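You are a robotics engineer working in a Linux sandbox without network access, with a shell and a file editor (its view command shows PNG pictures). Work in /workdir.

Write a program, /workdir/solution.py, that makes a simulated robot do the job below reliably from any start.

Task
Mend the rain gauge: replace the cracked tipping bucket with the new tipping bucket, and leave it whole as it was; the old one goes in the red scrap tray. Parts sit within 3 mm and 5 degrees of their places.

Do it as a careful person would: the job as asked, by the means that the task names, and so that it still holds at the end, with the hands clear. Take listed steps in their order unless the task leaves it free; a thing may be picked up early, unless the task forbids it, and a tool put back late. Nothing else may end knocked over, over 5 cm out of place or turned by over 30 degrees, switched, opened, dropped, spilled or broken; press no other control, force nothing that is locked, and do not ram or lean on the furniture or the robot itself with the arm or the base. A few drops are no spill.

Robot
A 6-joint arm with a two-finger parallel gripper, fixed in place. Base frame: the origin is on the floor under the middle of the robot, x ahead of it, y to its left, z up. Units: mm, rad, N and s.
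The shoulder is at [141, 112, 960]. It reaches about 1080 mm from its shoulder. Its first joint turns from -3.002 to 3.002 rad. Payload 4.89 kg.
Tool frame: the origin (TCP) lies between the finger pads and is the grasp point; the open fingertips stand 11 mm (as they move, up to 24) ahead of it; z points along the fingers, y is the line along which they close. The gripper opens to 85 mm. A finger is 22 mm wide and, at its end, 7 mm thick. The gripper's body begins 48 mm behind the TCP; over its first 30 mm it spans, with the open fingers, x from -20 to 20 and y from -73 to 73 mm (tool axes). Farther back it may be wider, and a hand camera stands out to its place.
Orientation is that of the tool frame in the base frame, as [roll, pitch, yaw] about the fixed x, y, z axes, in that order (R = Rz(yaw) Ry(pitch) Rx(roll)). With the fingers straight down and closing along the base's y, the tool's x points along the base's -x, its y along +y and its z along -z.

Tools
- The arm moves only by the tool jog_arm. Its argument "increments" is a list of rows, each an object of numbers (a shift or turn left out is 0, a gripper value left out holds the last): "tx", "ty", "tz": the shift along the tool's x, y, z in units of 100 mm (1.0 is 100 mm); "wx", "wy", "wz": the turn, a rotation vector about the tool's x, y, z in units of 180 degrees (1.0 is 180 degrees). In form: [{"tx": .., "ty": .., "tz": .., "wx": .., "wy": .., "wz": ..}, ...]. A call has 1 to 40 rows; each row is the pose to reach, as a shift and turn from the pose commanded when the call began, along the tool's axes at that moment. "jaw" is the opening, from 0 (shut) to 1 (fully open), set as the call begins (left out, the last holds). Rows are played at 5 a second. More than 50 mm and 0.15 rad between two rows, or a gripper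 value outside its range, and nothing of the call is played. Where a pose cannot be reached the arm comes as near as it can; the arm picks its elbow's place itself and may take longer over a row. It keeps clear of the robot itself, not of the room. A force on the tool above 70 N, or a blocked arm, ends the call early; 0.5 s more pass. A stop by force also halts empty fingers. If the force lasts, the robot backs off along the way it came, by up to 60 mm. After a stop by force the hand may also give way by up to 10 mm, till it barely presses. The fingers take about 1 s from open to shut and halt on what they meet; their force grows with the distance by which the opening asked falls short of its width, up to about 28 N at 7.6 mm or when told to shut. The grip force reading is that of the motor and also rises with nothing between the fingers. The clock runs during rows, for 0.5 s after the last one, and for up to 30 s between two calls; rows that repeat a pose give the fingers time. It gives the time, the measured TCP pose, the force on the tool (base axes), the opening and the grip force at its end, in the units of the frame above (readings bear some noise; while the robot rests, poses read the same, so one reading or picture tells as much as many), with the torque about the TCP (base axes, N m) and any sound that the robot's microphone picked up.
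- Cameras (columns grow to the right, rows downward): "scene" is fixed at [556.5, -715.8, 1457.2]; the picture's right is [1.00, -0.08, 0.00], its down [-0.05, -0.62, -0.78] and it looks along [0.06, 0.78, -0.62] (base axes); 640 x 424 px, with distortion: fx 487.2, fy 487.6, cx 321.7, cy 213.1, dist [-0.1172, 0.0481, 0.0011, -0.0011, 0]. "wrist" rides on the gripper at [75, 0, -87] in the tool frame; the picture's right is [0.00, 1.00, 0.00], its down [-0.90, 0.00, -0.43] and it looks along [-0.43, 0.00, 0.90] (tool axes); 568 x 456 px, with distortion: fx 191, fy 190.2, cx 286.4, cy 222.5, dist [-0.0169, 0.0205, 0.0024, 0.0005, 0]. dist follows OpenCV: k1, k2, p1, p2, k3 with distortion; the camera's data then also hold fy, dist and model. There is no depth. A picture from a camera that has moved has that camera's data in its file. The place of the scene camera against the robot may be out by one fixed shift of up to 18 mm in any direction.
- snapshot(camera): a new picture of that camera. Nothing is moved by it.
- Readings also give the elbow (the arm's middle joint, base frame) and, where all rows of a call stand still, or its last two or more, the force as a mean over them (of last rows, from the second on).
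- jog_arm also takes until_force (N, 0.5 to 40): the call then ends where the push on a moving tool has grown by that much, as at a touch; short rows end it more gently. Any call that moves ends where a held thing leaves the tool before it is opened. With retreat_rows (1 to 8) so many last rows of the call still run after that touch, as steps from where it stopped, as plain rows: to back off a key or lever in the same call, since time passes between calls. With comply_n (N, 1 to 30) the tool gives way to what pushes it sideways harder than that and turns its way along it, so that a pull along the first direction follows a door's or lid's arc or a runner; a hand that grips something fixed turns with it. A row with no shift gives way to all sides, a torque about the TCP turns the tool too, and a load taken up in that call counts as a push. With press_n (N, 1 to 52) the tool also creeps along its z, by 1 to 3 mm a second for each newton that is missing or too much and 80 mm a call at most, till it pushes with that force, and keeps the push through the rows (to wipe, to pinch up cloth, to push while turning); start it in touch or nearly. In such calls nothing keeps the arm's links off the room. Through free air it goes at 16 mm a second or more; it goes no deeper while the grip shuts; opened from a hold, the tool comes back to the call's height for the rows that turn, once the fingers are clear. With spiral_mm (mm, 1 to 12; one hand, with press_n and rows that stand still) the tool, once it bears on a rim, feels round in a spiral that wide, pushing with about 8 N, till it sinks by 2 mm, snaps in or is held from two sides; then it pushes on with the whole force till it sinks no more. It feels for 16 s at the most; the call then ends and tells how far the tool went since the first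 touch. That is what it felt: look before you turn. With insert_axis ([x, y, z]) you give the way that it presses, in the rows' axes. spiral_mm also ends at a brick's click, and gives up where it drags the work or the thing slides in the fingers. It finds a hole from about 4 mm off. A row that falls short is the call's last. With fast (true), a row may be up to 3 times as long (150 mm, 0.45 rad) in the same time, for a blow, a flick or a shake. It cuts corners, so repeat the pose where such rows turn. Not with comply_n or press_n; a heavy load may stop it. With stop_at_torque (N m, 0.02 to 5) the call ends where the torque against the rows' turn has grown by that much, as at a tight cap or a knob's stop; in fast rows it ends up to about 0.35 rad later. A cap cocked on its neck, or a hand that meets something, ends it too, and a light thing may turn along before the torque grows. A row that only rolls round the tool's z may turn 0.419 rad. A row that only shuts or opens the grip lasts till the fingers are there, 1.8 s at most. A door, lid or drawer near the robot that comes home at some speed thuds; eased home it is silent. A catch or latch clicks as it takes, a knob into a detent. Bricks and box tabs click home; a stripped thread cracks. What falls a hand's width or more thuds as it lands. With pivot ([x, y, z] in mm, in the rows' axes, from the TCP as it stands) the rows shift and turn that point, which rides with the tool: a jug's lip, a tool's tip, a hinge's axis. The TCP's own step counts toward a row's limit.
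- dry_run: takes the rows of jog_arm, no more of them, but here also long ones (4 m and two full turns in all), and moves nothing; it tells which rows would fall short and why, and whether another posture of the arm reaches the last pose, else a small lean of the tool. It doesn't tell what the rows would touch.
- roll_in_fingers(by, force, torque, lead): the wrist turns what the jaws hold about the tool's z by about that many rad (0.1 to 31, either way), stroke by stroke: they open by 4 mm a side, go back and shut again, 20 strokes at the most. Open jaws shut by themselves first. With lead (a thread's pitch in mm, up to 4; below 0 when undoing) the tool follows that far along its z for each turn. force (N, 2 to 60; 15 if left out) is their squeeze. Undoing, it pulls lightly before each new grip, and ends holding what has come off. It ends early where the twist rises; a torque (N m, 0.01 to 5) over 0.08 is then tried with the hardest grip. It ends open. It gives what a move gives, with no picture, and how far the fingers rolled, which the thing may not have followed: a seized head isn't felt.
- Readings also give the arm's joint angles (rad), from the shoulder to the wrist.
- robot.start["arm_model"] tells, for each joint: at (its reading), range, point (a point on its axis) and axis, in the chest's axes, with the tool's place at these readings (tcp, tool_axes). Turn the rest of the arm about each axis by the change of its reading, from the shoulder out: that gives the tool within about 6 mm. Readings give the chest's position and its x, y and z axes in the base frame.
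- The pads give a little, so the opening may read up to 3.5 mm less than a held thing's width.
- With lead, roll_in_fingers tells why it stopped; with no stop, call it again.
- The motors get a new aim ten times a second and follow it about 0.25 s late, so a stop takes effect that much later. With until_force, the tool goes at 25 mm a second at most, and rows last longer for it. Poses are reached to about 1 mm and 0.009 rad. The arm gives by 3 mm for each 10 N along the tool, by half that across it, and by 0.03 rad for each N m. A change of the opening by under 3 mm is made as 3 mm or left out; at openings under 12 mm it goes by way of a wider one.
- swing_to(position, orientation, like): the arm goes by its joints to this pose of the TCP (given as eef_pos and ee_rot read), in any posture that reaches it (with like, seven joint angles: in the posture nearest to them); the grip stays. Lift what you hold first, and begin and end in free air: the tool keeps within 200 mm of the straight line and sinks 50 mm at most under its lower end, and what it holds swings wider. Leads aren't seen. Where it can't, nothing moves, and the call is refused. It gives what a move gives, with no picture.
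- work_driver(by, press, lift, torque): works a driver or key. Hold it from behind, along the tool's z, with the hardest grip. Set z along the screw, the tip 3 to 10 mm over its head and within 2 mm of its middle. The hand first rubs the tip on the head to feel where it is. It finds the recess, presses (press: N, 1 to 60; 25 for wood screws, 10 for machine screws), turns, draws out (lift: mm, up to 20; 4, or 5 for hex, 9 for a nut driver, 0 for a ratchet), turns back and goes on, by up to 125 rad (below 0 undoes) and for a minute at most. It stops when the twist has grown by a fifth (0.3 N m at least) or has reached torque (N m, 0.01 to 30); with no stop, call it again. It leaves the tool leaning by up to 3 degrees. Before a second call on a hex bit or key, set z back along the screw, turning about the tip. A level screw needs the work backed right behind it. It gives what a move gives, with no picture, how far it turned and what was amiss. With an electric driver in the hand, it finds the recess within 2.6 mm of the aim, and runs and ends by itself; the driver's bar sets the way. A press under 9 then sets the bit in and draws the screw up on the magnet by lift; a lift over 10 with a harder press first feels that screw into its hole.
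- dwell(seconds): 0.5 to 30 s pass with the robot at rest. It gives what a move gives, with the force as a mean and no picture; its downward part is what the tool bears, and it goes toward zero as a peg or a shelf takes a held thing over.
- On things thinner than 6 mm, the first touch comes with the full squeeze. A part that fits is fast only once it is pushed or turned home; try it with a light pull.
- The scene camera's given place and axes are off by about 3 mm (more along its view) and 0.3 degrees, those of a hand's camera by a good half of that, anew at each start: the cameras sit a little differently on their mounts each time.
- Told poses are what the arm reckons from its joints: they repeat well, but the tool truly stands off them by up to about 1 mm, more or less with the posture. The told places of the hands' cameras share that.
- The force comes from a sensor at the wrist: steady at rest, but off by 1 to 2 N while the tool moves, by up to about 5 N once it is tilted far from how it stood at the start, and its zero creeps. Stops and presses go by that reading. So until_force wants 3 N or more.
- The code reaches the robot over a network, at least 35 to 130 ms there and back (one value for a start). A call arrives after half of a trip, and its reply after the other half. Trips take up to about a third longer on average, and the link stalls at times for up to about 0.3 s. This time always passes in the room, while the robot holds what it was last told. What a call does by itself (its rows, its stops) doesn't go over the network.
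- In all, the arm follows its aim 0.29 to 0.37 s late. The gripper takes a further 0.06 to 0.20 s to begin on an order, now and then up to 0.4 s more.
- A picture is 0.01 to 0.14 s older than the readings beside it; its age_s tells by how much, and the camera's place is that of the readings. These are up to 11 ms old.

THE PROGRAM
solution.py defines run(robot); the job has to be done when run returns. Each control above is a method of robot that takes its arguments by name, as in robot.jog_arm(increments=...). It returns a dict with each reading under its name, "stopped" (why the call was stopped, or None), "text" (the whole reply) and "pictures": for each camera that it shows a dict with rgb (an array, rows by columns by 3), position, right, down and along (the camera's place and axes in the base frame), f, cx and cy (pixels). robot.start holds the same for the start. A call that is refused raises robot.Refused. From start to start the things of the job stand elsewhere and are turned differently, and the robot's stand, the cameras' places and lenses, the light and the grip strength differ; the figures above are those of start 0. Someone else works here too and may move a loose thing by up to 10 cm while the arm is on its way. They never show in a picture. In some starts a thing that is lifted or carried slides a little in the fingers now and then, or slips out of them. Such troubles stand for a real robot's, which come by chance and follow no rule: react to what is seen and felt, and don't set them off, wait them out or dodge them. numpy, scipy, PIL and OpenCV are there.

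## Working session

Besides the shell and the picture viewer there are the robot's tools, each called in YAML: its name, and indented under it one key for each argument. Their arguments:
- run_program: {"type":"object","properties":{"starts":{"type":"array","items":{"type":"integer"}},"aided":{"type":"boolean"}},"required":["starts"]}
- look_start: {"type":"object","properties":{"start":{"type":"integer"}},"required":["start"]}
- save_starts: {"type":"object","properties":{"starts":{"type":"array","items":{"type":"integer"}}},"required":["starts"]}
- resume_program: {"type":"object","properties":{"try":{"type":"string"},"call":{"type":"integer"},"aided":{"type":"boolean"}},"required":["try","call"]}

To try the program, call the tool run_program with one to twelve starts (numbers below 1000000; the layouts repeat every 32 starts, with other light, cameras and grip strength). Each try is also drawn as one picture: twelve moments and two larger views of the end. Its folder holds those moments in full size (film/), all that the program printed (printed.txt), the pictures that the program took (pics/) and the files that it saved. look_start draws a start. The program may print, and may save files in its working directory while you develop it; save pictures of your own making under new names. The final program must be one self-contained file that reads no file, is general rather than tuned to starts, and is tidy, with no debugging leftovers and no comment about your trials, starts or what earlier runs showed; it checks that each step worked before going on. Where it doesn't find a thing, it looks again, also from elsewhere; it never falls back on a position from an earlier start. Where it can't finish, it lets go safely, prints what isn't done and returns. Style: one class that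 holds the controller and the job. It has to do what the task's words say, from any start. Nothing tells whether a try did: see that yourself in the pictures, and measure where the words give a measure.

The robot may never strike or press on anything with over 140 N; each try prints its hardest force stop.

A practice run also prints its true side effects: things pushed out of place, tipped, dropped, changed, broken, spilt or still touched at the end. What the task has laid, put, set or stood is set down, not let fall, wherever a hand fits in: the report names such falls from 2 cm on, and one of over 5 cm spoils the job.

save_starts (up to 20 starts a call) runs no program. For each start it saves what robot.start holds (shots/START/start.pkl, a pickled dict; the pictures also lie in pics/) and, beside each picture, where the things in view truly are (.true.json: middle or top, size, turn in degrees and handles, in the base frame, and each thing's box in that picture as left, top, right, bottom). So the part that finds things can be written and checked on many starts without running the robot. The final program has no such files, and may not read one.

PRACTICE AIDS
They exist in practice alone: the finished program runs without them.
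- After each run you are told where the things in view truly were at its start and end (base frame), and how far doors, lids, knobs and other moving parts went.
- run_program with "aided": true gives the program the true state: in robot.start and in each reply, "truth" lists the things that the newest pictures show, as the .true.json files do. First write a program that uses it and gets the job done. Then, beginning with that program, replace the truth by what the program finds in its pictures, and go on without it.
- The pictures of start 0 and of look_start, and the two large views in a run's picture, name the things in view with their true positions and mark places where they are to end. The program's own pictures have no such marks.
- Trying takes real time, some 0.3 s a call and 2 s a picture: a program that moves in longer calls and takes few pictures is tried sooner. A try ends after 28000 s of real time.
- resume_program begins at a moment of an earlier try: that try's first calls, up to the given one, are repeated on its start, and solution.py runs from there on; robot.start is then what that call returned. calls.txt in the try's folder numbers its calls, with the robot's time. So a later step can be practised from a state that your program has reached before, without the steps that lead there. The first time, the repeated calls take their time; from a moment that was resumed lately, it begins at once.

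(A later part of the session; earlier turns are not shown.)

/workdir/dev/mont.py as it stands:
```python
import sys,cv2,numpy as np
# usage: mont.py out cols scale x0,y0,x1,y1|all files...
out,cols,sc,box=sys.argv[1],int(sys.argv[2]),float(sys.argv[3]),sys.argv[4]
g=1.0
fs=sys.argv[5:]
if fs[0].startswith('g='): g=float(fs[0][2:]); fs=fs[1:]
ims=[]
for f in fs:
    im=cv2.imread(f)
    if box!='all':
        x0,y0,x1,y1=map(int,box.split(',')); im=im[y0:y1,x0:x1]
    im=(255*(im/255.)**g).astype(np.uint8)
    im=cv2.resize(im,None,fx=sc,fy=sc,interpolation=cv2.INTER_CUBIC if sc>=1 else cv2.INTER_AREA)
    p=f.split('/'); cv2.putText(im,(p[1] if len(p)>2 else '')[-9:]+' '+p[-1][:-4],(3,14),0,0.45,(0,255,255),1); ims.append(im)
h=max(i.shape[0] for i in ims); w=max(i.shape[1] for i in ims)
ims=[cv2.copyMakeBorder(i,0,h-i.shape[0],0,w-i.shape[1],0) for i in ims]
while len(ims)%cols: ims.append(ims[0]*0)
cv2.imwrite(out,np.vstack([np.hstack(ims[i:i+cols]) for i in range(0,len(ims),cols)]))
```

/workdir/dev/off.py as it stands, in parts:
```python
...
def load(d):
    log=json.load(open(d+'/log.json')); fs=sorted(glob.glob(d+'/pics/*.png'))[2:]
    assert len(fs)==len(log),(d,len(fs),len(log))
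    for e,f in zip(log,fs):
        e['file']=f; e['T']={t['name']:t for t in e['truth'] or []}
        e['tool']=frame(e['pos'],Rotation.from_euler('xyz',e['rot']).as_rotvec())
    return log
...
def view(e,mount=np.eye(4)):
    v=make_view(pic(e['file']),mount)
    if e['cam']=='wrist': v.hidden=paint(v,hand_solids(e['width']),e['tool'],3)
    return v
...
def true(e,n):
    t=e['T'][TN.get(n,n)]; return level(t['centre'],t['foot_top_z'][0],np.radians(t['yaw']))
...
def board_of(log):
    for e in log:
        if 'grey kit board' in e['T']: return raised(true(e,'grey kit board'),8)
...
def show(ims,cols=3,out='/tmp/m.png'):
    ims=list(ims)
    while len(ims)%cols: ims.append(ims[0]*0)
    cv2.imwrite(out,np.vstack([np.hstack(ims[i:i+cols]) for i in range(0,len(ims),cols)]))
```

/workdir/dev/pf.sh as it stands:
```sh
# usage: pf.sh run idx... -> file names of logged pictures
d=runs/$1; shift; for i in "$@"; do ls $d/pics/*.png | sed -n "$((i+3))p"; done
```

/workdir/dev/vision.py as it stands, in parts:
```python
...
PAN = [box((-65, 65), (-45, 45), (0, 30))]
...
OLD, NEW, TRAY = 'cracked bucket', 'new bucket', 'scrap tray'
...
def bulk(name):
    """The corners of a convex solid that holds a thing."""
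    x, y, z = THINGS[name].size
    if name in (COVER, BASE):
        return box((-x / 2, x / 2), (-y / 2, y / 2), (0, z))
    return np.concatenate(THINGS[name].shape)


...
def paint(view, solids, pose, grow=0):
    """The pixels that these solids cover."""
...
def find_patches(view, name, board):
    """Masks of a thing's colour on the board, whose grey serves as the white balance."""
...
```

View /tmp/m.png

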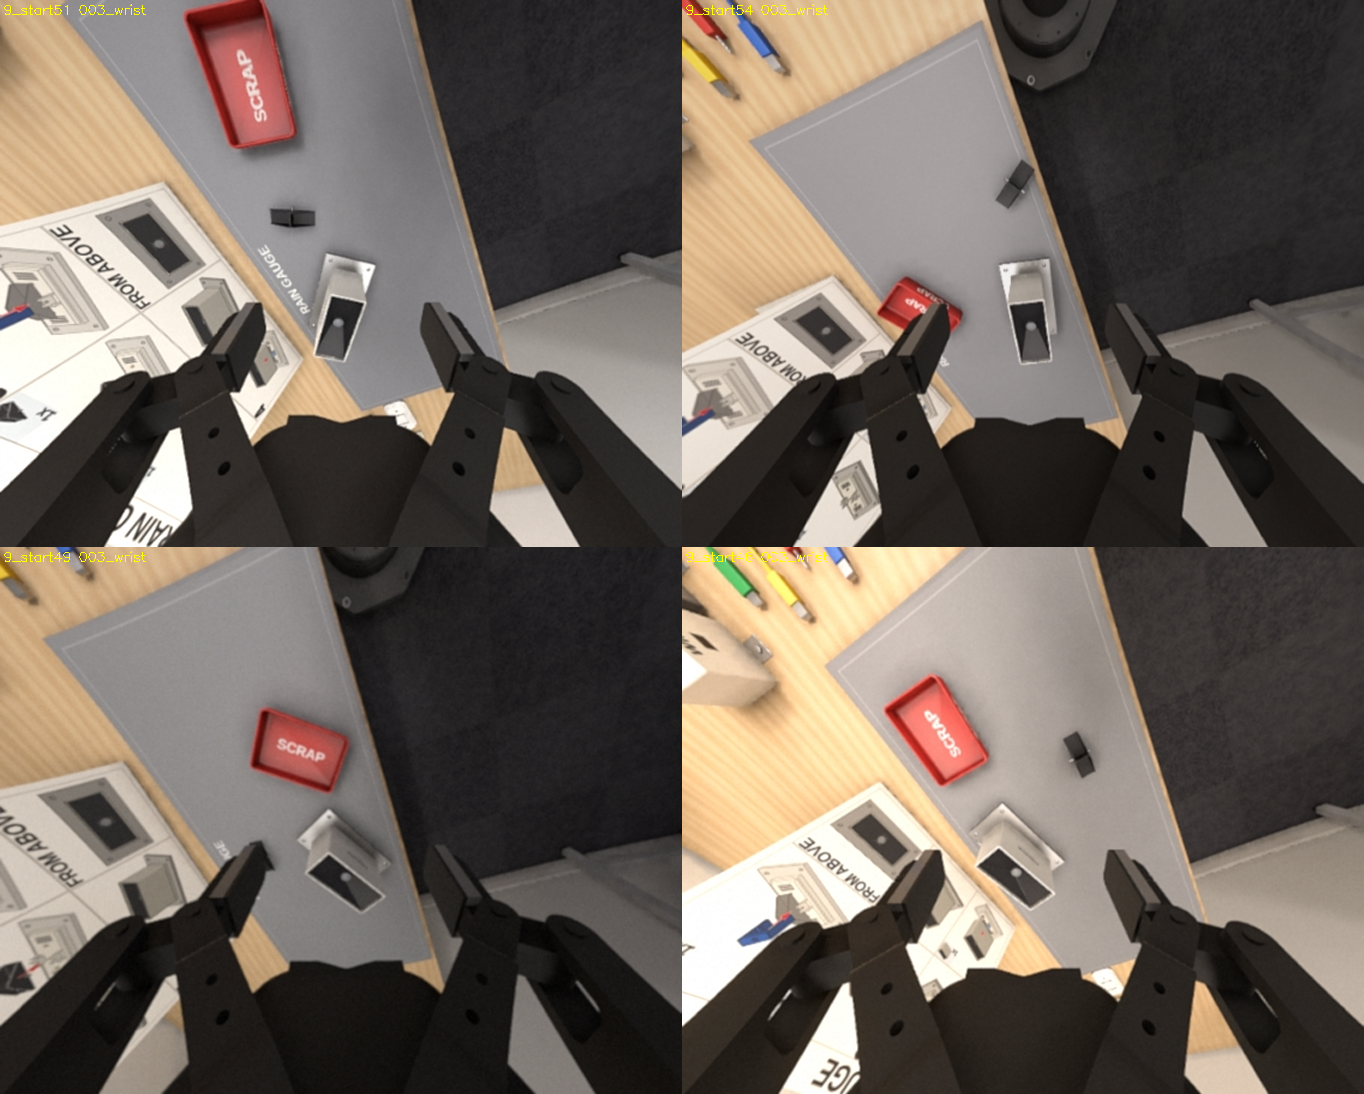

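```bash
cd /workdir && for s in 46 49; do echo == $s; grep -v '  fit' runs/019_start$s/trace.txt | cut -c1-170 | grep -n -B22 -A6 -m1 'PRINT' ; done
```

```text
== 46
86-      #48 t=109.4 <490.3,747.6,869.2 y-75.6 t0.0v> e=[ 0.31  0.32 -0.8 ] F=[0.2, -0.8, -0.1] w=84.8 g=0.0  
87-      #49 pic 12
88-      SPOT cracked bucket <489.8,747.8,768.0 y104.2 t0.0> TRUE [491.0, 747.0, 779.0] z[768.0, 791.0] y-76.0 t0
89-    #50 t=111.7 <490.4,747.5,869.4 y-75.7 t0.0v> e=[ 0.32  0.12 -0.36] F=[0.1, -0.8, 0.2] w=44.0 g=0.1  
90-    #51 t=116.1 <490.2,747.5,803.8 y-75.7 t0.0v> e=[ 0.43 -0.25  0.3 ] F=[0.2, -0.1, 0.7] w=44.0 g=0.1  
91-    GAP 0.3
92-    #52 pic 13
93-    SPOT cracked bucket <489.7,747.6,768.0 y104.4 t0.0> TRUE [491.0, 747.0, 779.0] z[768.0, 791.0] y-76.0 t0
94-    grip cracked bucket 24
95-      #53 t=118.3 <490.2,747.5,803.9 y-75.7 t0.0v> e=[ 0.3  -0.18  0.31] F=[0.2, 0.1, 0.7] w=24.0 g=38.1  
96-      #54 t=120.4 <490.3,747.3,817.3 y-75.7 t0.1v> e=[ 0.4  -0.38 -0.29] F=[0.5, 0.0, -0.2] w=24.0 g=37.7  
97-    #55 pic 14
98-    HOLD cracked bucket [ 0.21  0.09 35.3 ] [-0.    0.91  0.03] <490.3,747.1,782.0 y-75.7 t0.9> TRUE [491.0, 747.0, 793.0] z[781.0, 804.0] y-76.0 t0
99-  find scrap tray
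100-    #56 t=121.8 <490.1,747.5,821.1 y-75.7 t0.0v> e=[ 0.2  -0.18 -0.77] F=[0.1, 0.1, 0.0] w=24.0 g=38.1  
101-    #57 t=126.2 <489.1,516.0,821.9 y-90.1 t0.2v> e=[-0.12 -0.45  0.03] F=[0.3, 0.0, 0.1] w=24.0 g=37.1  
102-    #58 pic 15
103-    SPOT scrap tray <487.5,495.8,738.0 y90.0 t0.0> TRUE [488.0, 515.0, 753.0] z[738.0, 768.0] y-90.0 t0
104-    #59 t=127.9 <487.7,496.1,822.2 y-90.0 t0.2v> e=[0.17 0.28 0.32] F=[0.1, 0.2, -0.1] w=24.0 g=37.5  
105-    #60 pic 16
106-    SPOT scrap tray None TRUE [488.0, 515.0, 753.0] z[738.0, 768.0] y-90.0 t0
107-    search scrap tray
108:PRINT Trouble: a place is out of reach.
109-recover
110-  put_down <343.0,434.1,738.0 y-165.0 t0.0>
111-    #61 t=129.7 <487.5,496.1,825.0 y-90.0 t0.2v> e=[-0.08  0.2  -0.47] F=[-0.3, -0.2, 0.1] w=24.0 g=37.9  
112-    #62 t=133.3 <342.4,433.4,825.3 y-164.9 t0.8v> e=[-0.25 -0.54 -0.17] F=[0.2, 0.7, 0.0] w=24.0 g=37.8  
113-    #63 t=136.4 <343.0,433.9,789.3 y-164.9 t0.8v> e=[ 0.35 -0.04  0.  ] F=[0.5, -0.4, 0.3] w=24.0 g=38.6  
114-    GAP 0.0 foot [ 267.59 -219.23  -14.  ]
== 49
99-      #57 t=134.8 <318.6,737.5,869.9 y-64.0 t0.1v> e=[-0.45  0.24 -0.1 ] F=[-0.1, 0.1, -0.4] w=84.8 g=0.0  
100-      #58 pic 16
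101-      SPOT cracked bucket <318.9,737.5,768.0 y116.0 t0.0> TRUE [319.0, 737.0, 779.0] z[768.0, 791.0] y-64.0 t0
102-    #59 t=136.9 <318.9,737.4,870.0 y-63.6 t0.1v> e=[-0.01  0.07  0.03] F=[0.3, 0.1, -0.3] w=44.6 g=0.1  
103-    #60 t=141.2 <319.0,737.4,803.4 y-64.1 t0.1v> e=[ 0.11 -0.14 -0.1 ] F=[0.0, 0.1, -0.1] w=44.6 g=0.0  
104-    GAP -0.1
105-    #61 pic 17
106-    SPOT cracked bucket <319.0,737.6,768.0 y-63.9 t0.0> TRUE [319.0, 737.0, 779.0] z[768.0, 791.0] y-64.0 t0
107-    grip cracked bucket 24
108-      #62 t=143.3 <319.1,737.4,803.7 y-64.1 t0.1v> e=[ 0.18 -0.1   0.23] F=[-0.3, 0.2, 0.3] w=24.1 g=41.5  
109-      #63 t=145.3 <319.1,737.2,817.9 y-64.1 t0.1v> e=[ 0.18 -0.3   0.43] F=[0.2, 0.5, -0.7] w=24.1 g=42.0  
110-    #64 pic 18
111-    HOLD cracked bucket [ 0.08  0.02 35.35] [ 0.   0.7 -0. ] <319.1,737.0,782.6 y-64.1 t0.8> TRUE [319.0, 737.0, 793.0] z[782.0, 805.0] y-64.0 t0
112-  find scrap tray
113-    #65 t=146.6 <318.8,737.3,821.9 y-64.1 t0.1v> e=[-0.12 -0.2   0.12] F=[-0.1, 0.2, -0.8] w=24.1 g=41.7  
114-    #66 t=152.7 <321.9,536.3,821.8 y144.1 t0.1v> e=[ 0.3  -0.31  0.02] F=[0.1, 0.7, -0.5] w=24.1 g=41.2  
115-    #67 pic 19
116-    SPOT scrap tray <306.4,546.8,738.0 y138.0 t0.0> TRUE [321.0, 536.0, 753.0] z[738.0, 768.0] y141.0 t0
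117-    #68 t=154.3 <307.0,546.8,821.4 y138.3 t0.1v> e=[ 0.58  0.04 -0.39] F=[0.5, 0.2, -0.3] w=24.1 g=41.6  
118-    #69 pic 20
119-    SPOT scrap tray None TRUE [321.0, 536.0, 753.0] z[738.0, 768.0] y141.0 t0
120-    search scrap tray
121:PRINT Trouble: a place is out of reach.
122-recover
123-  put_down <304.3,369.0,738.0 y168.0 t0.0>
124-    #70 t=158.4 <304.4,369.5,822.3 y168.1 t0.6v> e=[0.5  0.48 0.51] F=[-0.2, 0.8, -0.2] w=24.1 g=42.1  
125-    #71 t=161.1 <303.7,368.9,788.7 y168.1 t0.6v> e=[-0.2  -0.12 -0.64] F=[-0.1, 0.5, -0.1] w=24.1 g=42.0  
126-    GAP -0.6 foot [ 323.91 -176.21  -14.64]
127-    #72 t=164.2 <304.4,369.0,774.3 y168.0 t0.6v> e=[ 0.5  -0.02 12.96] F=[0.3, 0.2, 0.5] w=24.1 g=42.0 STOP 
```

```bash
cd /workdir && cat > /tmp/t1.py <<'E'
from off import *
ims=[]
for s,i in ((46,15),(46,16),(49,19)):
    d=f'runs/019_start{s}'; log=load(d)
    board=board_of(log); e=log[i]; v=view(e)
    T=true(e,TRAY); v.hidden|=paint(v,[bulk(OLD)],true(e,OLD),3)
    im=np.uint8(v.rgb[...,::-1]).copy()
    for p in find_patches(v,TRAY,board):
        cv2.drawContours(im,cv2.findContours(np.uint8(p),0,1)[0],-1,(0,255,0),1)
    cv2.drawContours(im,cv2.findContours(np.uint8(v.hidden),0,1)[0],-1,(255,255,0),1)
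    cv2.drawContours(im,cv2.findContours(np.uint8(paint(v,PAN,T)),0,1)[0],-1,(255,0,255),1)
    ims.append(im)
show(ims)
E
PYTHONPATH=$PYTHONPATH:dev python3 /tmp/t1.py; grep -h -B3 'SPOT scrap' runs/017_start3[2-6]/trace.txt | grep -v pic | cut -c1-150
```

```text
    fit 1.00 <608.5,126.6,754.4 y111.0 t0.0>
    fit 0.72 <605.2,135.1,754.4 y111.0 t0.0>
  SPOT funnel cover <608.5,126.6,754.4 y111.0 t0.0> TRUE [607.0, 126.0, 794.0] z[754.0, 834.0] y-69.0 t0
  SPOT scrap tray None TRUE [742.0, 1.0, 753.0] z[738.0, 768.0] y-173.0 t0
--
    #9 t=26.9 <606.9,125.6,949.9 y111.0 t0.1v> e=[-0.27 -0.04 -0.1 ] F=[0.5, 0.3, -0.7] w=85.1 g=0.1  
    #10 t=31.8 <619.9,19.3,950.2 y-135.1 t0.1v> e=[0.05 0.15 0.2 ] F=[0.3, 0.2, 0.1] w=85.1 g=0.0  
    SPOT scrap tray <745.8,1.3,738.0 y10.0 t0.0> TRUE [742.0, 1.0, 753.0] z[738.0, 768.0] y-173.0 t0
--
    #52 t=113.8 <607.1,124.9,820.8 y111.2 t0.1v> e=[ 0.03 -0.25 -0.58] F=[-0.2, -0.6, -0.2] w=23.9 g=41.3  
    #53 t=117.5 <745.9,1.3,820.7 y-170.0 t0.3v> e=[ 0.1  -0.02 -0.68] F=[0.0, 0.1, -0.1] w=23.9 g=41.6  
    SPOT scrap tray <740.7,1.7,738.0 y10.0 t0.0> TRUE [742.0, 1.0, 753.0] z[738.0, 768.0] y-173.0 t0
--
    fit 0.96 <747.6,-484.9,754.4 y161.8 t0.0>
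    fit 0.62 <735.0,-480.6,754.4 y161.7 t0.0>
  SPOT funnel cover <747.6,-484.9,754.4 y161.8 t0.0> TRUE [748.0, -488.0, 794.0] z[754.0, 834.0] y162.0 t0
  SPOT scrap tray <405.6,-541.6,738.0 y0.0 t0.0> TRUE [398.0, -542.0, 753.0] z[738.0, 768.0] y-180.0 t0
--
    #51 t=105.5 <749.7,-488.0,821.3 y161.3 t0.1v> e=[ 0.5  -0.11 -0.32] F=[0.4, 0.0, -0.5] w=24.1 g=41.3  
    #52 t=111.5 <405.7,-541.6,821.5 y-180.0 t0.1v> e=[ 0.06  0.03 -0.12] F=[0.5, -0.4, 0.3] w=24.1 g=40.6  
    SPOT scrap tray <397.4,-541.8,738.0 y0.0 t0.0> TRUE [398.0, -542.0, 753.0] z[738.0, 768.0] y-180.0 t0
--
    fit 1.00 <340.3,692.1,754.4 y-145.1 t0.0>
    fit 0.49 <344.0,691.0,754.4 y-144.7 t0.0>
  SPOT funnel cover <340.3,692.1,754.4 y-145.1 t0.0> TRUE [340.0, 693.0, 794.0] z[754.0, 834.0] y-145.0 t0
  SPOT scrap tray <500.3,460.9,738.0 y90.0 t0.0> TRUE [497.0, 462.0, 753.0] z[738.0, 768.0] y-90.0 t0
--
    #50 t=105.0 <340.7,693.5,828.2 y-145.2 t0.1v> e=[-0.31  0.31  0.2 ] F=[0.3, 0.3, -0.9] w=24.1 g=37.1  
    #51 t=109.9 <500.3,460.6,828.1 y-90.2 t0.1v> e=[-0.03 -0.29  0.1 ] F=[0.5, 0.8, -0.8] w=24.1 g=36.3  
    SPOT scrap tray <497.4,459.7,738.0 y90.0 t0.0> TRUE [497.0, 462.0, 753.0] z[738.0, 768.0] y-90.0 t0
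--
    fit 1.00 <315.3,830.3,754.4 y-86.7 t0.0>
    fit 1.00 <315.4,829.9,754.4 y-86.7 t0.0>
  SPOT funnel cover <315.3,830.3,754.4 y-86.7 t0.0> TRUE [318.0, 834.0, 794.0] z[754.0, 834.0] y-87.0 t0
  SPOT scrap tray <472.8,919.2,738.0 y170.0 t0.0> TRUE [473.0, 922.0, 753.0] z[738.0, 768.0] y174.0 t0
--
    #50 t=104.5 <317.5,834.1,828.0 y-86.7 t0.1v> e=[ 0.26 -0.13 -0.  ] F=[0.1, -0.3, -0.5] w=23.9 g=37.2  
    #51 t=109.9 <472.7,919.3,827.5 y168.9 t23.2v> e=[-0.08  0.08 -0.5 ] F=[0.8, -0.1, -0.9] w=23.9 g=36.4  
    SPOT scrap tray <469.2,919.9,738.0 y170.0 t0.0> TRUE [473.0, 922.0, 753.0] z[738.0, 768.0] y174.0 t0
--
    fit 0.96 <687.0,-614.2,754.4 y178.2 t0.0>
    fit 0.91 <687.6,-614.1,754.4 y178.2 t0.0>
  SPOT funnel cover <687.0,-614.2,754.4 y178.2 t0.0> TRUE [688.0, -614.0, 794.0] z[754.0, 834.0] y178.0 t0
  SPOT scrap tray <391.1,-595.7,738.0 y0.0 t0.0> TRUE [389.0, -594.0, 753.0] z[738.0, 768.0] y-180.0 t0
--
    #50 t=102.9 <687.2,-614.5,828.0 y178.2 t0.1v> e=[-0.27  0.05 -0.  ] F=[-0.4, 0.1, -1.0] w=23.9 g=37.4  
    #51 t=108.0 <391.6,-595.7,828.3 y179.7 t0.2v> e=[0.51 0.03 0.3 ] F=[0.3, 0.4, -0.1] w=23.9 g=36.3  
    SPOT scrap tray <386.9,-593.6,738.0 y0.0 t0.0> TRUE [389.0, -594.0, 753.0] z[738.0, 768.0] y-180.0 t0
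```

View /tmp/m.png

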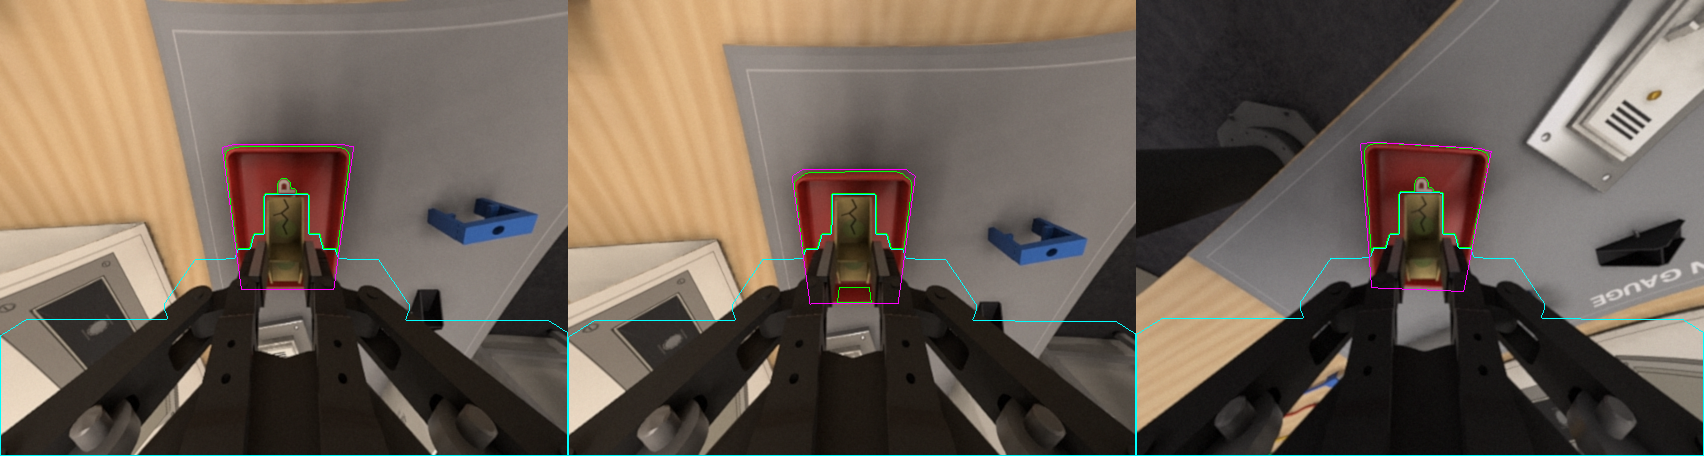

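```bash
cd /workdir && for s in 46 48 49 50 52 53; do echo == $s; grep -E 'PRINT|DROP|EXAMINED|grip |put_down|GAP' runs/019_start$s/trace.txt | cut -c1-190 | sed 's/  */ /g' | awk '/PRINT|DROP/{f=1} f' | head -24 ; done
```

```text
== 46
PRINT Trouble: a place is out of reach.
 put_down <343.0,434.1,738.0 y-165.0 t0.0>
 GAP 0.0 foot [ 267.59 -219.23 -14. ]
 GAP 13.3 foot [ 267.78 -219.28 -28.7 ]
 EXAMINED cracked bucket True <343.0,433.9,741.5 y-164.7 t2.4> TRUE [344.0, 434.0, 749.0] z[738.0, 761.0] y-165.0 t0
 GAP -0.3
 grip cracked bucket 24
 put_down <343.0,434.1,730.0 y165.3 t0.0>
 GAP -0.0 foot [ 267.15 -219.41 -14.01]
 GAP 16.7 foot [ 267.32 -219.55 -25.31]
 EXAMINED cracked bucket True <343.0,433.9,741.2 y165.1 t3.5> TRUE [343.0, 434.0, 749.0] z[738.0, 761.0] y165.0 t0
 GAP 0.5
 grip cracked bucket 24
 put_down <343.0,434.1,730.0 y165.2 t0.0>
 GAP -0.1 foot [ 267.56 -219.09 -14.05]
 GAP 16.2 foot [ 267.63 -218.8 -25.75]
 EXAMINED cracked bucket True <343.3,433.7,740.6 y165.0 t1.5> TRUE [344.0, 434.0, 749.0] z[738.0, 761.0] y165.0 t0
 GAP -0.1
 grip cracked bucket 24
 put_down <343.0,434.1,730.0 y165.0 t0.0>
 GAP -0.4 foot [ 267.22 -219.29 -14.42]
 GAP 15.0 foot [ 267.25 -220.06 -27.02]
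 EXAMINED cracked bucket True <342.3,434.0,740.9 y165.0 t0.1> TRUE [343.0, 434.0, 749.0] z[738.0, 761.0] y165.0 t0
 GAP 0.4
== 48
 DROP 1 funnel cover f=0.20 tilt=-0.08 <427.4,791.0,872.9 y-119.1 t4.8v> rel base [ 9.78 -29.74 134.9 ]
PRINT Trouble: test drop.
 EXAMINED funnel cover False <333.4,855.3,738.0 y-114.9 t0.0> TRUE [333.0, 854.0, 778.0] z[738.0, 818.0] y-115.0 t180
 GAP 0.0
 grip funnel cover 54
 put_down <302.8,823.6,738.0 y-114.9 t0.0>
 GAP -0.2 foot [ 47.61 -152.82 -0.55]
 GAP 12.6 foot [ 47.23 -152.88 -15.75]
 GAP 0.3
 grip pivot clip 46
 put_down <287.8,673.6,738.0 y-76.7 t0.0>
 GAP 0.2 foot [183.2 -85.97 -5.8 ]
 GAP 12.2 foot [183.26 -86.18 -21.8 ]
 GAP -0.1
 grip cracked bucket 24
PRINT Trouble: a place is out of reach.
 put_down <377.8,628.6,738.0 y-75.0 t0.0>
 GAP 0.0 foot [173.87 13.99 -13.96]
 GAP 15.6 foot [173.95 14.18 -26.36]
 EXAMINED cracked bucket True <377.6,628.5,741.5 y-75.1 t2.7> TRUE [378.0, 628.0, 749.0] z[738.0, 761.0] y-75.0 t0
 GAP 0.1
 grip cracked bucket 24
 put_down <377.8,628.6,730.0 y-45.1 t0.0>
 GAP 0.5 foot [173.72 14.34 -13.5 ]
== 49
PRINT Trouble: a place is out of reach.
 put_down <304.3,369.0,738.0 y168.0 t0.0>
 GAP -0.6 foot [ 323.91 -176.21 -14.64]
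 GAP 13.0 foot [ 324.12 -175.53 -29.04]
 EXAMINED cracked bucket True <304.4,368.7,740.9 y168.1 t3.4> TRUE [304.0, 369.0, 749.0] z[738.0, 761.0] y168.0 t0
 GAP 0.2
 grip cracked bucket 24
 put_down <334.3,384.0,730.0 y153.2 t0.0>
 GAP 0.2 foot [ 324.45 -142.53 -13.78]
 GAP 16.0 foot [ 323.82 -142.44 -25.98]
 EXAMINED cracked bucket True <334.2,384.2,741.4 y152.9 t1.0> TRUE [334.0, 384.0, 749.0] z[738.0, 761.0] y153.0 t0
 GAP 0.2
 grip cracked bucket 24
 put_down <334.3,384.0,730.0 y152.9 t0.0>
 GAP -0.0 foot [ 323.74 -142.42 -14.04]
 GAP 15.7 foot [ 323.68 -142.35 -26.34]
 EXAMINED cracked bucket True <334.8,384.6,742.0 y152.9 t1.3> TRUE [334.0, 384.0, 749.0] z[738.0, 761.0] y153.0 t0
 GAP -0.3
 grip cracked bucket 24
 put_down <334.3,384.0,730.0 y152.9 t0.0>
 GAP 0.0 foot [ 324.04 -141.47 -14. ]
 GAP 16.7 foot [ 324.26 -142.31 -25.3 ]
 EXAMINED cracked bucket True <334.4,383.3,741.3 y152.5 t2.1> TRUE [334.0, 383.0, 749.0] z[738.0, 761.0] y153.0 t0
 GAP -0.2
== 50
PRINT Trouble: a place is out of reach.
 put_down <506.8,660.1,738.0 y-174.0 t0.0>
 GAP 0.1 foot [ 14.34 233.87 -13.9 ]
 GAP 13.3 foot [ 14.26 233.82 -28.7 ]
 EXAMINED cracked bucket True <506.8,659.8,738.0 y-174.4 t0.0> TRUE [507.0, 660.0, 749.0] z[738.0, 761.0] y-174.0 t0
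 GAP -0.4
 grip cracked bucket 24
PRINT Trouble: a place is out of reach.
 put_down <506.8,660.1,738.0 y-174.0 t0.0>
 GAP 0.2 foot [ 14.12 234.4 -13.77]
 GAP 13.1 foot [ 13.92 234.15 -28.87]
 EXAMINED cracked bucket True <507.0,660.2,738.0 y-174.1 t0.0> TRUE [507.0, 660.0, 749.0] z[738.0, 761.0] y-174.0 t0
 GAP -0.3
 grip cracked bucket 24
 DROP 5 cracked bucket f=0.90 tilt=-0.08 <340.2,627.6,830.9 y159.4 t4.2v> rel base [131.63 111.39 92.9 ]
PRINT Trouble: test drop.
 EXAMINED cracked bucket True <346.5,628.4,744.3 y153.2 t1.9> TRUE [347.0, 628.0, 753.0] z[742.0, 765.0] y153.0 t0
 GAP 0.1
 grip new bucket 24
 GAP -0.0 foot [-0.16 -0.56 13.98]
 GAP -0.1 foot [-0.2 -0.11 -0.1 ]
 GAP 0.1
 grip pivot clip 46
 GAP 0.0 foot [ 0.1 0.17 20. ]
== 52
PRINT Trouble: a place is out of reach.
 put_down <469.5,-351.3,738.0 y78.0 t0.0>
PRINT Trouble: the cracked bucket slipped out of the fingers.
 EXAMINED cracked bucket True <468.8,-351.1,740.8 y77.0 t0.9> TRUE [469.0, -351.0, 749.0] z[738.0, 761.0] y77.0 t0
 GAP 0.2
 grip cracked bucket 24
 put_down <469.5,-396.3,730.0 y62.0 t0.0>
 GAP -0.2 foot [324.51 102.06 -14.24]
 GAP 14.8 foot [324.95 101.99 -27.24]
 EXAMINED cracked bucket True <469.2,-396.2,738.0 y62.0 t0.0> TRUE [470.0, -396.0, 749.0] z[738.0, 761.0] y62.0 t0
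 GAP -0.2
 grip cracked bucket 24
 DROP 4 cracked bucket f=0.98 tilt=-0.19 <700.1,-532.3,866.6 y106.9 t11.1v> rel base [ 63.76 162.14 128.6 ]
PRINT Trouble: test drop.
 EXAMINED cracked bucket True <700.0,-537.5,745.5 y106.9 t2.9> TRUE [701.0, -537.0, 753.0] z[742.0, 765.0] y107.0 t0
 GAP 0.0
 grip new bucket 24
 GAP -0.2 foot [ 0.13 0.52 13.8 ]
 GAP 0.6 foot [-0.55 0.28 0.57]
 GAP 0.8
 grip pivot clip 46
 GAP -0.2 foot [-0.1 -0.09 19.78]
 GAP 0.8 foot [-0.56 0.24 0.76]
 GAP 0.7
== 53
PRINT Trouble: a place is out of reach.
 put_down <498.7,421.9,738.0 y-165.0 t0.0>
 GAP 0.2 foot [ 378.75 -196.1 -13.77]
 GAP 13.2 foot [ 378.9 -195.68 -28.77]
 EXAMINED cracked bucket True <497.6,421.1,740.7 y-165.1 t2.0> TRUE [498.0, 422.0, 749.0] z[738.0, 761.0] y-165.0 t0
 GAP -0.1
 grip cracked bucket 24
PRINT Trouble: the fingers missed the cracked bucket.
 EXAMINED cracked bucket True <517.0,500.8,741.5 y-162.3 t2.0> TRUE [518.0, 501.0, 749.0] z[738.0, 761.0] y-162.0 t0
 GAP -0.2
 grip cracked bucket 24
 put_down <483.7,496.9,730.0 y-57.3 t0.0>
 GAP 16.7 foot [ 316.2 -151.33 2.69]
PRINT Trouble: something is in the way of the cracked bucket.
 put_down <453.7,421.9,738.0 y-162.2 t0.0>
 GAP -0.1 foot [ 346.19 -226.6 -14.1 ]
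 GAP 16.6 foot [ 346.21 -226.69 -25.4 ]
 EXAMINED cracked bucket True <453.5,421.9,740.6 y-162.2 t2.3> TRUE [454.0, 423.0, 749.0] z[738.0, 761.0] y-162.0 t0
 GAP -0.0
 grip cracked bucket 24
 put_down <423.7,436.9,730.0 y152.9 t0.0>
 GAP -0.2 foot [ 314.1 -236.34 -14.2 ]
 GAP 15.4 foot [ 314.32 -236.27 -26.6 ]
 EXAMINED cracked bucket True <423.5,436.3,740.7 y152.6 t8.7> TRUE [425.0, 437.0, 749.0] z[738.0, 761.0] y153.0 t0
```

```bash
cd /workdir && for s in 47 55; do echo == $s; grep -v -E '  fit|pic' runs/019_start$s/trace.txt | cut -c1-200 | sed 's/  */ /g' | awk '/DROP/{f=1} f' | head -48 ; done
```

```text
== 47
 DROP 2 pivot clip f=0.23 tilt=0.45 <742.0,-527.8,836.9 y4.3 t25.7v> rel base [19.33 37.03 98.9 ]
 #40 t=89.8 <741.2,-526.8,837.1 y4.3 t25.7v> e=[-0.99 0.59 0.31] F=[0.2, -0.4, -1.3] w=54.0 g=0.0 
 #41 t=91.1 <741.2,-526.8,837.1 y4.3 t25.7v> e=[-0.99 0.59 0.31] F=[0.2, -0.6, -1.3] w=54.0 g=0.0 
 #42 t=92.6 <742.4,-527.0,861.8 y4.3 t25.7v> e=[0.21 0.39 0.01] F=[-1.0, 0.0, -1.1] w=54.0 g=0.0 
PRINT Trouble: test drop.
recover
 #43 t=93.8 <742.3,-527.0,861.8 y4.3 t25.7v> e=[0.05 0.27 0.01] F=[-1.0, -0.1, -1.2] w=56.7 g=0.0 
 #44 t=94.9 <742.3,-526.9,870.0 y4.3 t25.7v> e=[0.05 0.37 0. ] F=[0.2, 0.7, -0.5] w=57.3 g=0.1 
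 search pivot clip
 #45 t=96.6 <742.5,-527.2,950.1 y4.3 t25.7v> e=[0.25 0.07 0.1 ] F=[-0.1, -0.1, -1.1] w=57.3 g=0.0 
 #46 t=100.9 <736.5,-520.5,949.4 y94.2 t12.4v> e=[ 2.21 -2.98 -0.6 ] F=[-0.2, -0.4, -0.8] w=57.3 g=0.0 
PRINT Trouble: a pose is out of reach.
recover
 #47 t=102.0 <736.6,-520.9,949.5 y94.1 t12.4v> e=[ 0.1 -0.4 0.1] F=[-0.4, -0.2, -0.5] w=56.7 g=0.0 
 search pivot clip
 #48 t=106.5 <734.0,-518.0,950.3 y-175.5 t0.1v> e=[-0.29 -0.48 0.3 ] F=[0.3, 0.1, -0.1] w=57.3 g=0.1 
 #49 t=108.0 <734.0,-517.9,950.3 y-175.5 t0.1v> e=[-0.29 -0.38 0.3 ] F=[0.2, 0.1, -0.3] w=84.9 g=0.0 
 SPOT pivot clip None TRUE [721.0, -492.0, 746.0] z[738.0, 754.0] y86.0 t90
 examine pivot clip [ 710.42 -492.18 762.83]
 #51 t=114.9 <710.6,-492.2,891.9 y19.2 t0.1v> e=[ 0.18 -0.02 -0.1 ] F=[-0.9, 0.0, 0.0] w=84.9 g=0.0 
 #53 t=119.9 <710.6,-492.2,892.1 y133.5 t0.1v> e=[ 0.18 -0.02 0.1 ] F=[0.3, 0.0, -0.4] w=85.2 g=0.1 
 #55 t=124.8 <710.7,-492.0,892.1 y-111.9 t0.1v> e=[0.28 0.18 0.1 ] F=[-0.7, -0.1, 0.0] w=85.2 g=0.0 
 EXAMINED pivot clip True <741.2,-491.7,747.5 y129.4 t84.1> TRUE [721.0, -492.0, 746.0] z[738.0, 754.0] y86.0 t90
 #57 t=135.2 <721.4,-495.0,870.1 y-178.6 t7.5v> e=[ 0.05 -0.63 0.1 ] F=[0.2, -0.1, -0.7] w=84.9 g=0.1 
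 #58 t=136.7 <721.4,-495.0,870.1 y-178.6 t7.5v> e=[ 0.04 -0.44 0.07] F=[0.2, -0.1, -0.7] w=57.9 g=0.1 
 #59 t=142.8 <721.0,-494.7,769.5 y-178.6 t7.5v> e=[-0.35 -0.33 4.74] F=[-0.4, 0.1, 0.0] w=57.9 g=0.1 STOP 
 GAP 4.7
 #60 t=144.1 <721.0,-494.7,771.3 y-178.6 t7.5v> e=[-0.35 -0.32 -0.28] F=[0.0, 0.0, -0.2] w=57.9 g=0.0 
 grip pivot clip 46
 #61 t=145.1 <720.7,-494.5,770.5 y-178.6 t7.5v> e=[-0.65 -0.12 -1.08] F=[0.2, -0.8, -0.5] w=24.3 g=0.0 STOP ['stopped in row 1: the held thing left the tool; the commanded pose is now the measured 
PRINT Trouble: stopped in row 1: the held thing left the tool; the commanded pose is now the measured one.
recover
 #62 t=146.8 <720.7,-494.5,770.6 y-178.6 t7.5v> e=[0. 0. 0.1] F=[0.2, -0.5, -0.5] w=55.5 g=0.1 
 #63 t=148.7 <721.1,-494.7,870.3 y-178.6 t7.5v> e=[ 0.4 -0.2 0.3] F=[0.2, -0.5, -0.5] w=55.5 g=0.1 
 search pivot clip
 #64 t=150.4 <720.8,-494.8,949.8 y-178.6 t7.5v> e=[-0.02 -0.24 -0.2 ] F=[0.3, 0.0, -0.9] w=55.5 g=0.0 
 #65 t=153.3 <741.2,-491.2,950.1 y129.6 t0.0v> e=[0. 0.53 0.1 ] F=[0.6, 0.0, -0.7] w=55.5 g=0.1 
 #66 t=155.1 <741.1,-491.3,950.1 y129.6 t0.0v> e=[-0.1 0.27 0.07] F=[0.7, 0.0, -0.6] w=85.2 g=0.0 
 SPOT pivot clip None TRUE [721.0, -474.0, 746.0] z[738.0, 754.0] y81.0 t90
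 examine pivot clip [ 713.21 -471.86 762.83]
 #68 t=160.1 <713.0,-472.1,892.5 y19.9 t0.1v> e=[-0.21 -0.24 0.5 ] F=[0.4, -0.3, 0.1] w=85.2 g=0.1 
 #70 t=165.1 <712.9,-472.1,892.3 y134.6 t0.0v> e=[-0.31 -0.24 0.3 ] F=[0.1, 0.2, 0.5] w=85.2 g=0.1 
 #72 t=170.1 <712.9,-472.1,892.2 y-110.9 t0.1v> e=[-0.31 -0.24 0.2 ] F=[-0.3, 0.0, 0.3] w=85.2 g=0.1 
 EXAMINED pivot clip True <741.4,-473.4,747.8 y74.1 t88.6> TRUE [721.0, -474.0, 746.0] z[738.0, 754.0] y81.0 t90
 #74 t=179.0 <720.9,-472.5,869.8 y-178.1 t4.6v> e=[-0.47 0.23 -0.2 ] F=[0.7, -0.1, 0.4] w=85.2 g=0.1 
 #75 t=180.6 <720.8,-472.5,869.8 y-178.0 t4.6v> e=[-0.43 0.16 -0.14] F=[0.5, -0.4, 0.2] w=58.5 g=0.1 
 #76 t=186.9 <721.7,-472.6,764.6 y-178.0 t4.6v> e=[0.33 0.13 0.06] F=[-0.7, 0.6, 0.0] w=58.5 g=0.0 
 GAP 0.1
== 55
 DROP 4 cracked bucket f=0.75 tilt=0.23 <434.4,-497.0,817.1 y165.0 t13.0v> rel base [238.84 125.46 79.1 ]
 #90 t=187.1 <434.3,-497.0,817.1 y165.0 t13.0v> e=[-0.04 0.02 -0.04] F=[-0.1, -0.1, 0.0] w=39.6 g=0.1 
 #91 t=188.4 <434.3,-497.0,817.1 y165.0 t13.0v> e=[-0.04 0.02 -0.04] F=[-0.2, -0.2, -0.1] w=39.6 g=0.1 
 #92 t=189.9 <434.4,-497.1,841.5 y165.0 t13.0v> e=[ 0.06 -0.08 -0.64] F=[-0.3, -0.2, -0.5] w=39.6 g=0.0 
PRINT Trouble: test drop.
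recover
 #93 t=191.0 <434.4,-497.0,841.4 y165.0 t13.0v> e=[ 0.04 0.05 -0.55] F=[0.0, -0.4, -0.8] w=39.6 g=0.1 
 #94 t=192.3 <434.2,-496.9,870.5 y165.0 t13.0v> e=[-0.16 0.15 0.5 ] F=[-0.2, -0.1, -0.7] w=39.6 g=0.1 
 search cracked bucket
 #95 t=194.1 <434.0,-496.9,950.0 y165.0 t12.9v> e=[-0.31 0.1 0. ] F=[-0.7, 0.1, -0.4] w=39.6 g=0.1 
 #96 t=195.6 <428.3,-495.5,950.1 y165.0 t0.1v> e=[0.21 0.24 0.1 ] F=[0.3, -0.2, -0.2] w=39.6 g=0.0 
 #97 t=197.5 <428.3,-495.5,950.1 y165.0 t0.1v> e=[0.21 0.24 0.1 ] F=[0.0, -0.2, -0.4] w=85.1 g=0.1 
 SPOT cracked bucket None TRUE [434.0, -468.0, 753.0] z[727.0, 780.0] y175.0 t107
 examine cracked bucket [ 432.84 -470.99 750.7 ]
 #99 t=204.5 <433.4,-471.5,872.9 y0.9 t0.2v> e=[ 0.56 -0.51 -0.1 ] F=[-0.1, -0.1, 0.2] w=85.1 g=0.0 
 #101 t=209.5 <432.6,-470.2,873.0 y115.6 t0.1v> e=[-0.24 0.79 0. ] F=[0.0, -0.3, 0.0] w=85.1 g=0.1 
 #103 t=214.5 <432.9,-470.3,873.1 y-129.9 t0.1v> e=[0.06 0.69 0.1 ] F=[0.0, -0.3, -0.4] w=85.1 g=0.0 
 EXAMINED cracked bucket True <431.5,-479.0,755.3 y174.9 t74.7v> TRUE [434.0, -468.0, 753.0] z[727.0, 780.0] y175.0 t107
 #105 t=226.3 <431.1,-470.8,869.9 y84.7 t10.7v> e=[ 0.19 0.39 -0.1 ] F=[-0.1, -0.1, -0.1] w=85.1 g=0.0 
 #106 t=227.4 <431.0,-470.8,869.9 y84.7 t10.6v> e=[ 0.09 0.39 -0.1 ] F=[-0.1, -0.1, 0.2] w=85.1 g=0.1 
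 #107 t=233.8 <430.9,-471.3,762.0 y84.7 t10.6v> e=[-0.01 -0.11 -0.06] F=[0.3, -0.2, 0.1] w=85.1 g=0.0 
 GAP -0.1
 grip cracked bucket 72
 #108 t=235.5 <431.0,-471.3,762.3 y84.7 t10.7v> e=[ 0.09 -0.08 0.26] F=[-0.3, 0.0, 0.4] w=71.9 g=38.0 
 #109 t=237.4 <431.0,-471.0,776.1 y84.7 t10.7v> e=[0.09 0.22 0.06] F=[0.0, -0.5, -0.4] w=71.9 g=38.0 
 put_down <424.0,-484.9,738.0 y144.9 t90.0>
 #110 t=239.2 <431.1,-470.8,804.6 y84.7 t10.7v> e=[0.19 0.42 0.49] F=[-0.1, -0.2, -0.8] w=71.9 g=38.4 
 #111 t=241.9 <426.9,-480.5,804.2 y54.9 t15.3v> e=[-0.3 0.09 -0.06] F=[1.3, 0.1, -0.5] w=71.9 g=38.6 
 #112 t=243.8 <427.0,-480.9,788.1 y54.9 t15.3v> e=[-0.2 -0.31 13.26] F=[0.3, 0.1, 0.3] w=71.9 g=38.7 STOP 
 GAP 13.3 foot [253.62 119.9 11.27]
PRINT Trouble: something is in the way of the cracked bucket.
recover
 put_down <383.6,-373.4,738.0 y84.7 t0.0>
 #113 t=245.2 <427.0,-480.6,798.4 y54.9 t15.3v> e=[-0.2 -0.01 -0.44] F=[0.5, -0.1, -0.5] w=71.9 g=38.1 
 #114 t=251.5 <398.3,-421.7,799.1 y160.6 t74.8v> e=[ 14.28 -29.9 0.26] F=[-3.4, -0.3, 0.0] w=71.9 g=38.4 
PRINT Trouble: a pose is out of reach.
recover
 put_down <398.6,-373.4,738.0 y115.6 t0.0>
 #115 t=252.8 <398.3,-422.0,811.3 y160.7 t74.7v> e=[ 0. -0.3 -3.78] F=[-3.9, 0.0, -0.5] w=71.9 g=38.5 
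PRINT Trouble: a pose is out of reach.
recover
 put_down <398.6,-373.4,738.0 y115.7 t0.0>
 #116 t=254.0 <398.3,-422.0,811.4 y160.7 t74.7v> e=[ 0. 0. -3.65] F=[-3.8, -0.2, -0.3] w=71.9 g=38.4 
PRINT Trouble: a pose is out of reach.
recover
 put_down <398.6,-373.4,738.0 y115.7 t0.0>
 #117 t=255.1 <398.3,-422.0,811.4 y160.7 t74.7v> e=[ 0. 0. -3.69] F=[-3.6, -0.4, -0.2] w=71.9 g=38.7 
PRINT Trouble: a pose is out of reach.
```

```bash
cd /workdir && for s in 45 48 51; do echo == $s; grep -v -E '  fit' runs/019_start$s/trace.txt | cut -c1-200 | sed 's/  */ /g' | awk '/DROP|search/{f=1} f' | head -22 ; done
```

```text
== 45
 DROP 1 funnel cover f=0.33 tilt=-0.00 <734.3,-456.4,874.0 y170.5 t0.3v> rel base [ -2.65 43.65 136. ]
 #20 t=48.1 <734.4,-456.4,874.2 y170.5 t0.3v> e=[-0.03 0.01 0.15] F=[0.1, 0.1, 0.1] w=62.0 g=0.9 
 #21 t=49.4 <734.4,-456.4,874.1 y170.5 t0.3v> e=[-0.03 0.01 0.05] F=[0.2, -0.1, 0.1] w=62.0 g=0.4 
 #22 t=50.9 <734.4,-456.0,898.6 y170.5 t0.3v> e=[-0.03 0.41 -0.45] F=[0.3, 0.2, -0.2] w=62.0 g=0.0 
PRINT Trouble: test drop.
recover
 #23 t=52.0 <734.4,-456.0,898.6 y170.5 t0.3v> e=[-0.02 0.29 -0.31] F=[0.2, 0.1, -0.2] w=64.7 g=0.0 
 search funnel cover
 #24 t=53.5 <734.4,-456.2,949.9 y170.5 t0.3v> e=[-0.02 0.09 -0.1 ] F=[-0.2, 0.2, -0.1] w=64.7 g=0.0 
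 #25 t=54.6 <734.4,-456.2,949.7 y170.5 t0.3v> e=[-0.05 0.13 -0.3 ] F=[0.0, 0.0, -0.2] w=64.7 g=0.1 
 #26 t=56.4 <734.4,-456.2,949.8 y170.5 t0.3v> e=[-0.05 0.13 -0.2 ] F=[-0.1, 0.4, -0.2] w=84.8 g=0.1 
 #27 pic 7
 SPOT funnel cover None TRUE [734.0, -490.0, 770.0] z[738.0, 801.0] y176.0 t96
 #28 t=60.9 <726.0,-453.4,950.2 y90.1 t0.1v> e=[ 0.14 -0.18 0.2 ] F=[-0.1, -0.1, 0.8] w=84.8 g=0.0 
 #29 t=62.1 <726.0,-453.4,950.1 y90.1 t0.1v> e=[ 0.14 -0.18 0.1 ] F=[-0.1, -0.2, 0.7] w=84.8 g=0.0 
 #30 pic 8
 SPOT funnel cover None TRUE [734.0, -490.0, 770.0] z[738.0, 801.0] y176.0 t96
 #31 t=64.6 <823.5,-374.1,950.0 y90.1 t0.1v> e=[ 0.06 -0.39 0. ] F=[0.0, -0.1, -0.3] w=84.8 g=0.1 
 #32 t=65.7 <823.4,-374.2,950.3 y90.1 t0.1v> e=[-0.06 -0.37 0.3 ] F=[-0.3, -0.3, 0.0] w=84.8 g=0.2 
 #33 pic 9
 SPOT funnel cover None TRUE [734.0, -490.0, 770.0] z[738.0, 801.0] y176.0 t96
 #34 t=69.8 <466.3,-453.4,950.0 y90.1 t0.0v> e=[ 0.44 -0.18 0. ] F=[0.2, 0.3, 0.4] w=84.8 g=0.1 
== 48
 DROP 1 funnel cover f=0.20 tilt=-0.08 <427.4,791.0,872.9 y-119.1 t4.8v> rel base [ 9.78 -29.74 134.9 ]
 #20 t=49.6 <427.3,791.1,873.0 y-119.1 t4.8v> e=[ 0.01 -0.13 0.01] F=[-0.6, 0.0, 0.2] w=63.2 g=0.1 
 #21 t=50.9 <427.3,791.1,873.0 y-119.1 t4.8v> e=[ 0.01 -0.13 0.01] F=[-0.4, 0.0, 0.3] w=63.2 g=0.1 
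 #22 t=52.5 <427.0,791.0,897.7 y-119.1 t4.8v> e=[-0.29 -0.23 -0.29] F=[-0.1, 0.1, -0.3] w=63.2 g=0.1 
PRINT Trouble: test drop.
recover
 #23 t=53.6 <427.0,791.0,897.6 y-119.1 t4.8v> e=[-0.2 -0.16 -0.3 ] F=[0.1, -0.1, 0.0] w=63.2 g=0.1 
 search funnel cover
 #24 t=55.1 <427.1,790.9,949.9 y-119.1 t4.8v> e=[-0.1 -0.26 -0.1 ] F=[0.0, -0.1, -0.1] w=63.2 g=0.0 
 #25 t=56.3 <417.9,770.8,950.7 y-119.1 t0.0v> e=[-0.12 -0.12 0.7 ] F=[0.4, 0.1, -0.1] w=62.9 g=0.0 
 #26 t=57.8 <417.9,770.8,950.7 y-119.1 t0.0v> e=[-0.09 -0.08 0.49] F=[0.5, 0.0, 0.0] w=84.8 g=0.0 
 #27 pic 7
 SPOT funnel cover None TRUE [333.0, 854.0, 778.0] z[738.0, 818.0] y-115.0 t180
 #28 t=61.8 <378.3,788.2,949.9 y-179.9 t0.2v> e=[-0.16 0.11 -0.1 ] F=[0.0, -0.1, -0.2] w=84.8 g=0.1 
 #29 t=62.9 <378.4,788.2,950.0 y-179.9 t0.2v> e=[-0.01 0.08 0.03] F=[0.2, -0.1, -0.1] w=84.8 g=0.0 
 #30 pic 8
 SPOT funnel cover <333.4,855.3,738.0 y-114.9 t0.0> TRUE [333.0, 854.0, 778.0] z[738.0, 818.0] y-115.0 t180
 examine funnel cover [333.38 855.28 818. ]
 #31 t=66.3 <333.7,855.5,929.7 y129.3 t1.0v> e=[ 0.32 0.22 -0.3 ] F=[0.0, -0.3, 0.2] w=84.8 g=0.1 
 #32 pic 9
 #33 t=71.4 <333.5,855.5,929.9 y-116.2 t0.8v> e=[ 0.12 0.22 -0.1 ] F=[-0.1, 0.2, -0.1] w=84.8 g=0.1 
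 #34 pic 10
== 51
 search scrap tray
 #9 t=32.8 <469.3,798.3,940.8 y-131.2 t0.3v> e=[-0.77 -0.61 -9.2 ] F=[-0.3, 0.7, -0.4] w=85.0 g=0.0 
PRINT Trouble: a pose is out of reach.
recover
 #10 t=34.0 <469.4,798.1,940.8 y-131.2 t0.3v> e=[ 0.1 -0.2 0. ] F=[-0.5, 0.7, -0.1] w=85.0 g=0.0 
survey
 #11 t=48.6 <469.2,796.1,950.6 y-131.2 t0.6v> e=[ -0.1 -2.2 -69.4] F=[-0.7, 0.4, -0.1] w=85.0 g=0.1 
PRINT Trouble: a pose is out of reach.
recover
 #12 t=49.7 <469.1,796.1,950.5 y-131.2 t0.6v> e=[-0.1 0. -0.1] F=[-0.7, 0.4, -0.2] w=85.0 g=0.0 
survey
 #13 t=63.0 <468.3,795.6,959.7 y-131.2 t0.7v> e=[ -0.9 -0.5 -60.3] F=[-0.8, 0.7, -0.3] w=85.0 g=0.1 
PRINT Trouble: a pose is out of reach.
recover
 #14 t=64.1 <468.2,795.6,959.8 y-131.2 t0.7v> e=[-0.1 0. 0.1] F=[-0.9, 0.9, -0.2] w=85.0 g=0.1 
survey
 #15 t=78.5 <466.8,793.9,968.8 y-131.2 t1.0v> e=[ -1.5 -1.7 -51.2] F=[-0.5, 0.5, -0.6] w=85.0 g=0.1 
PRINT Trouble: a pose is out of reach.
recover
 #16 t=79.6 <466.9,793.9,968.8 y-131.2 t1.0v> e=[0.1 0. 0. ] F=[-0.4, 0.5, -0.7] w=85.0 g=0.1 
survey
 #17 t=93.9 <466.3,792.9,976.7 y-131.2 t1.2v> e=[ -0.5 -1. -43.3] F=[-0.3, 0.4, 0.3] w=85.0 g=0.2 
```

```bash
cd /workdir && python3 dev/mont.py /tmp/m.png 3 1.0 all $(sh dev/pf.sh 019_start45 7 8 9) $(sh dev/pf.sh 019_start48 8 9 10)
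```

```text
(no output)
```

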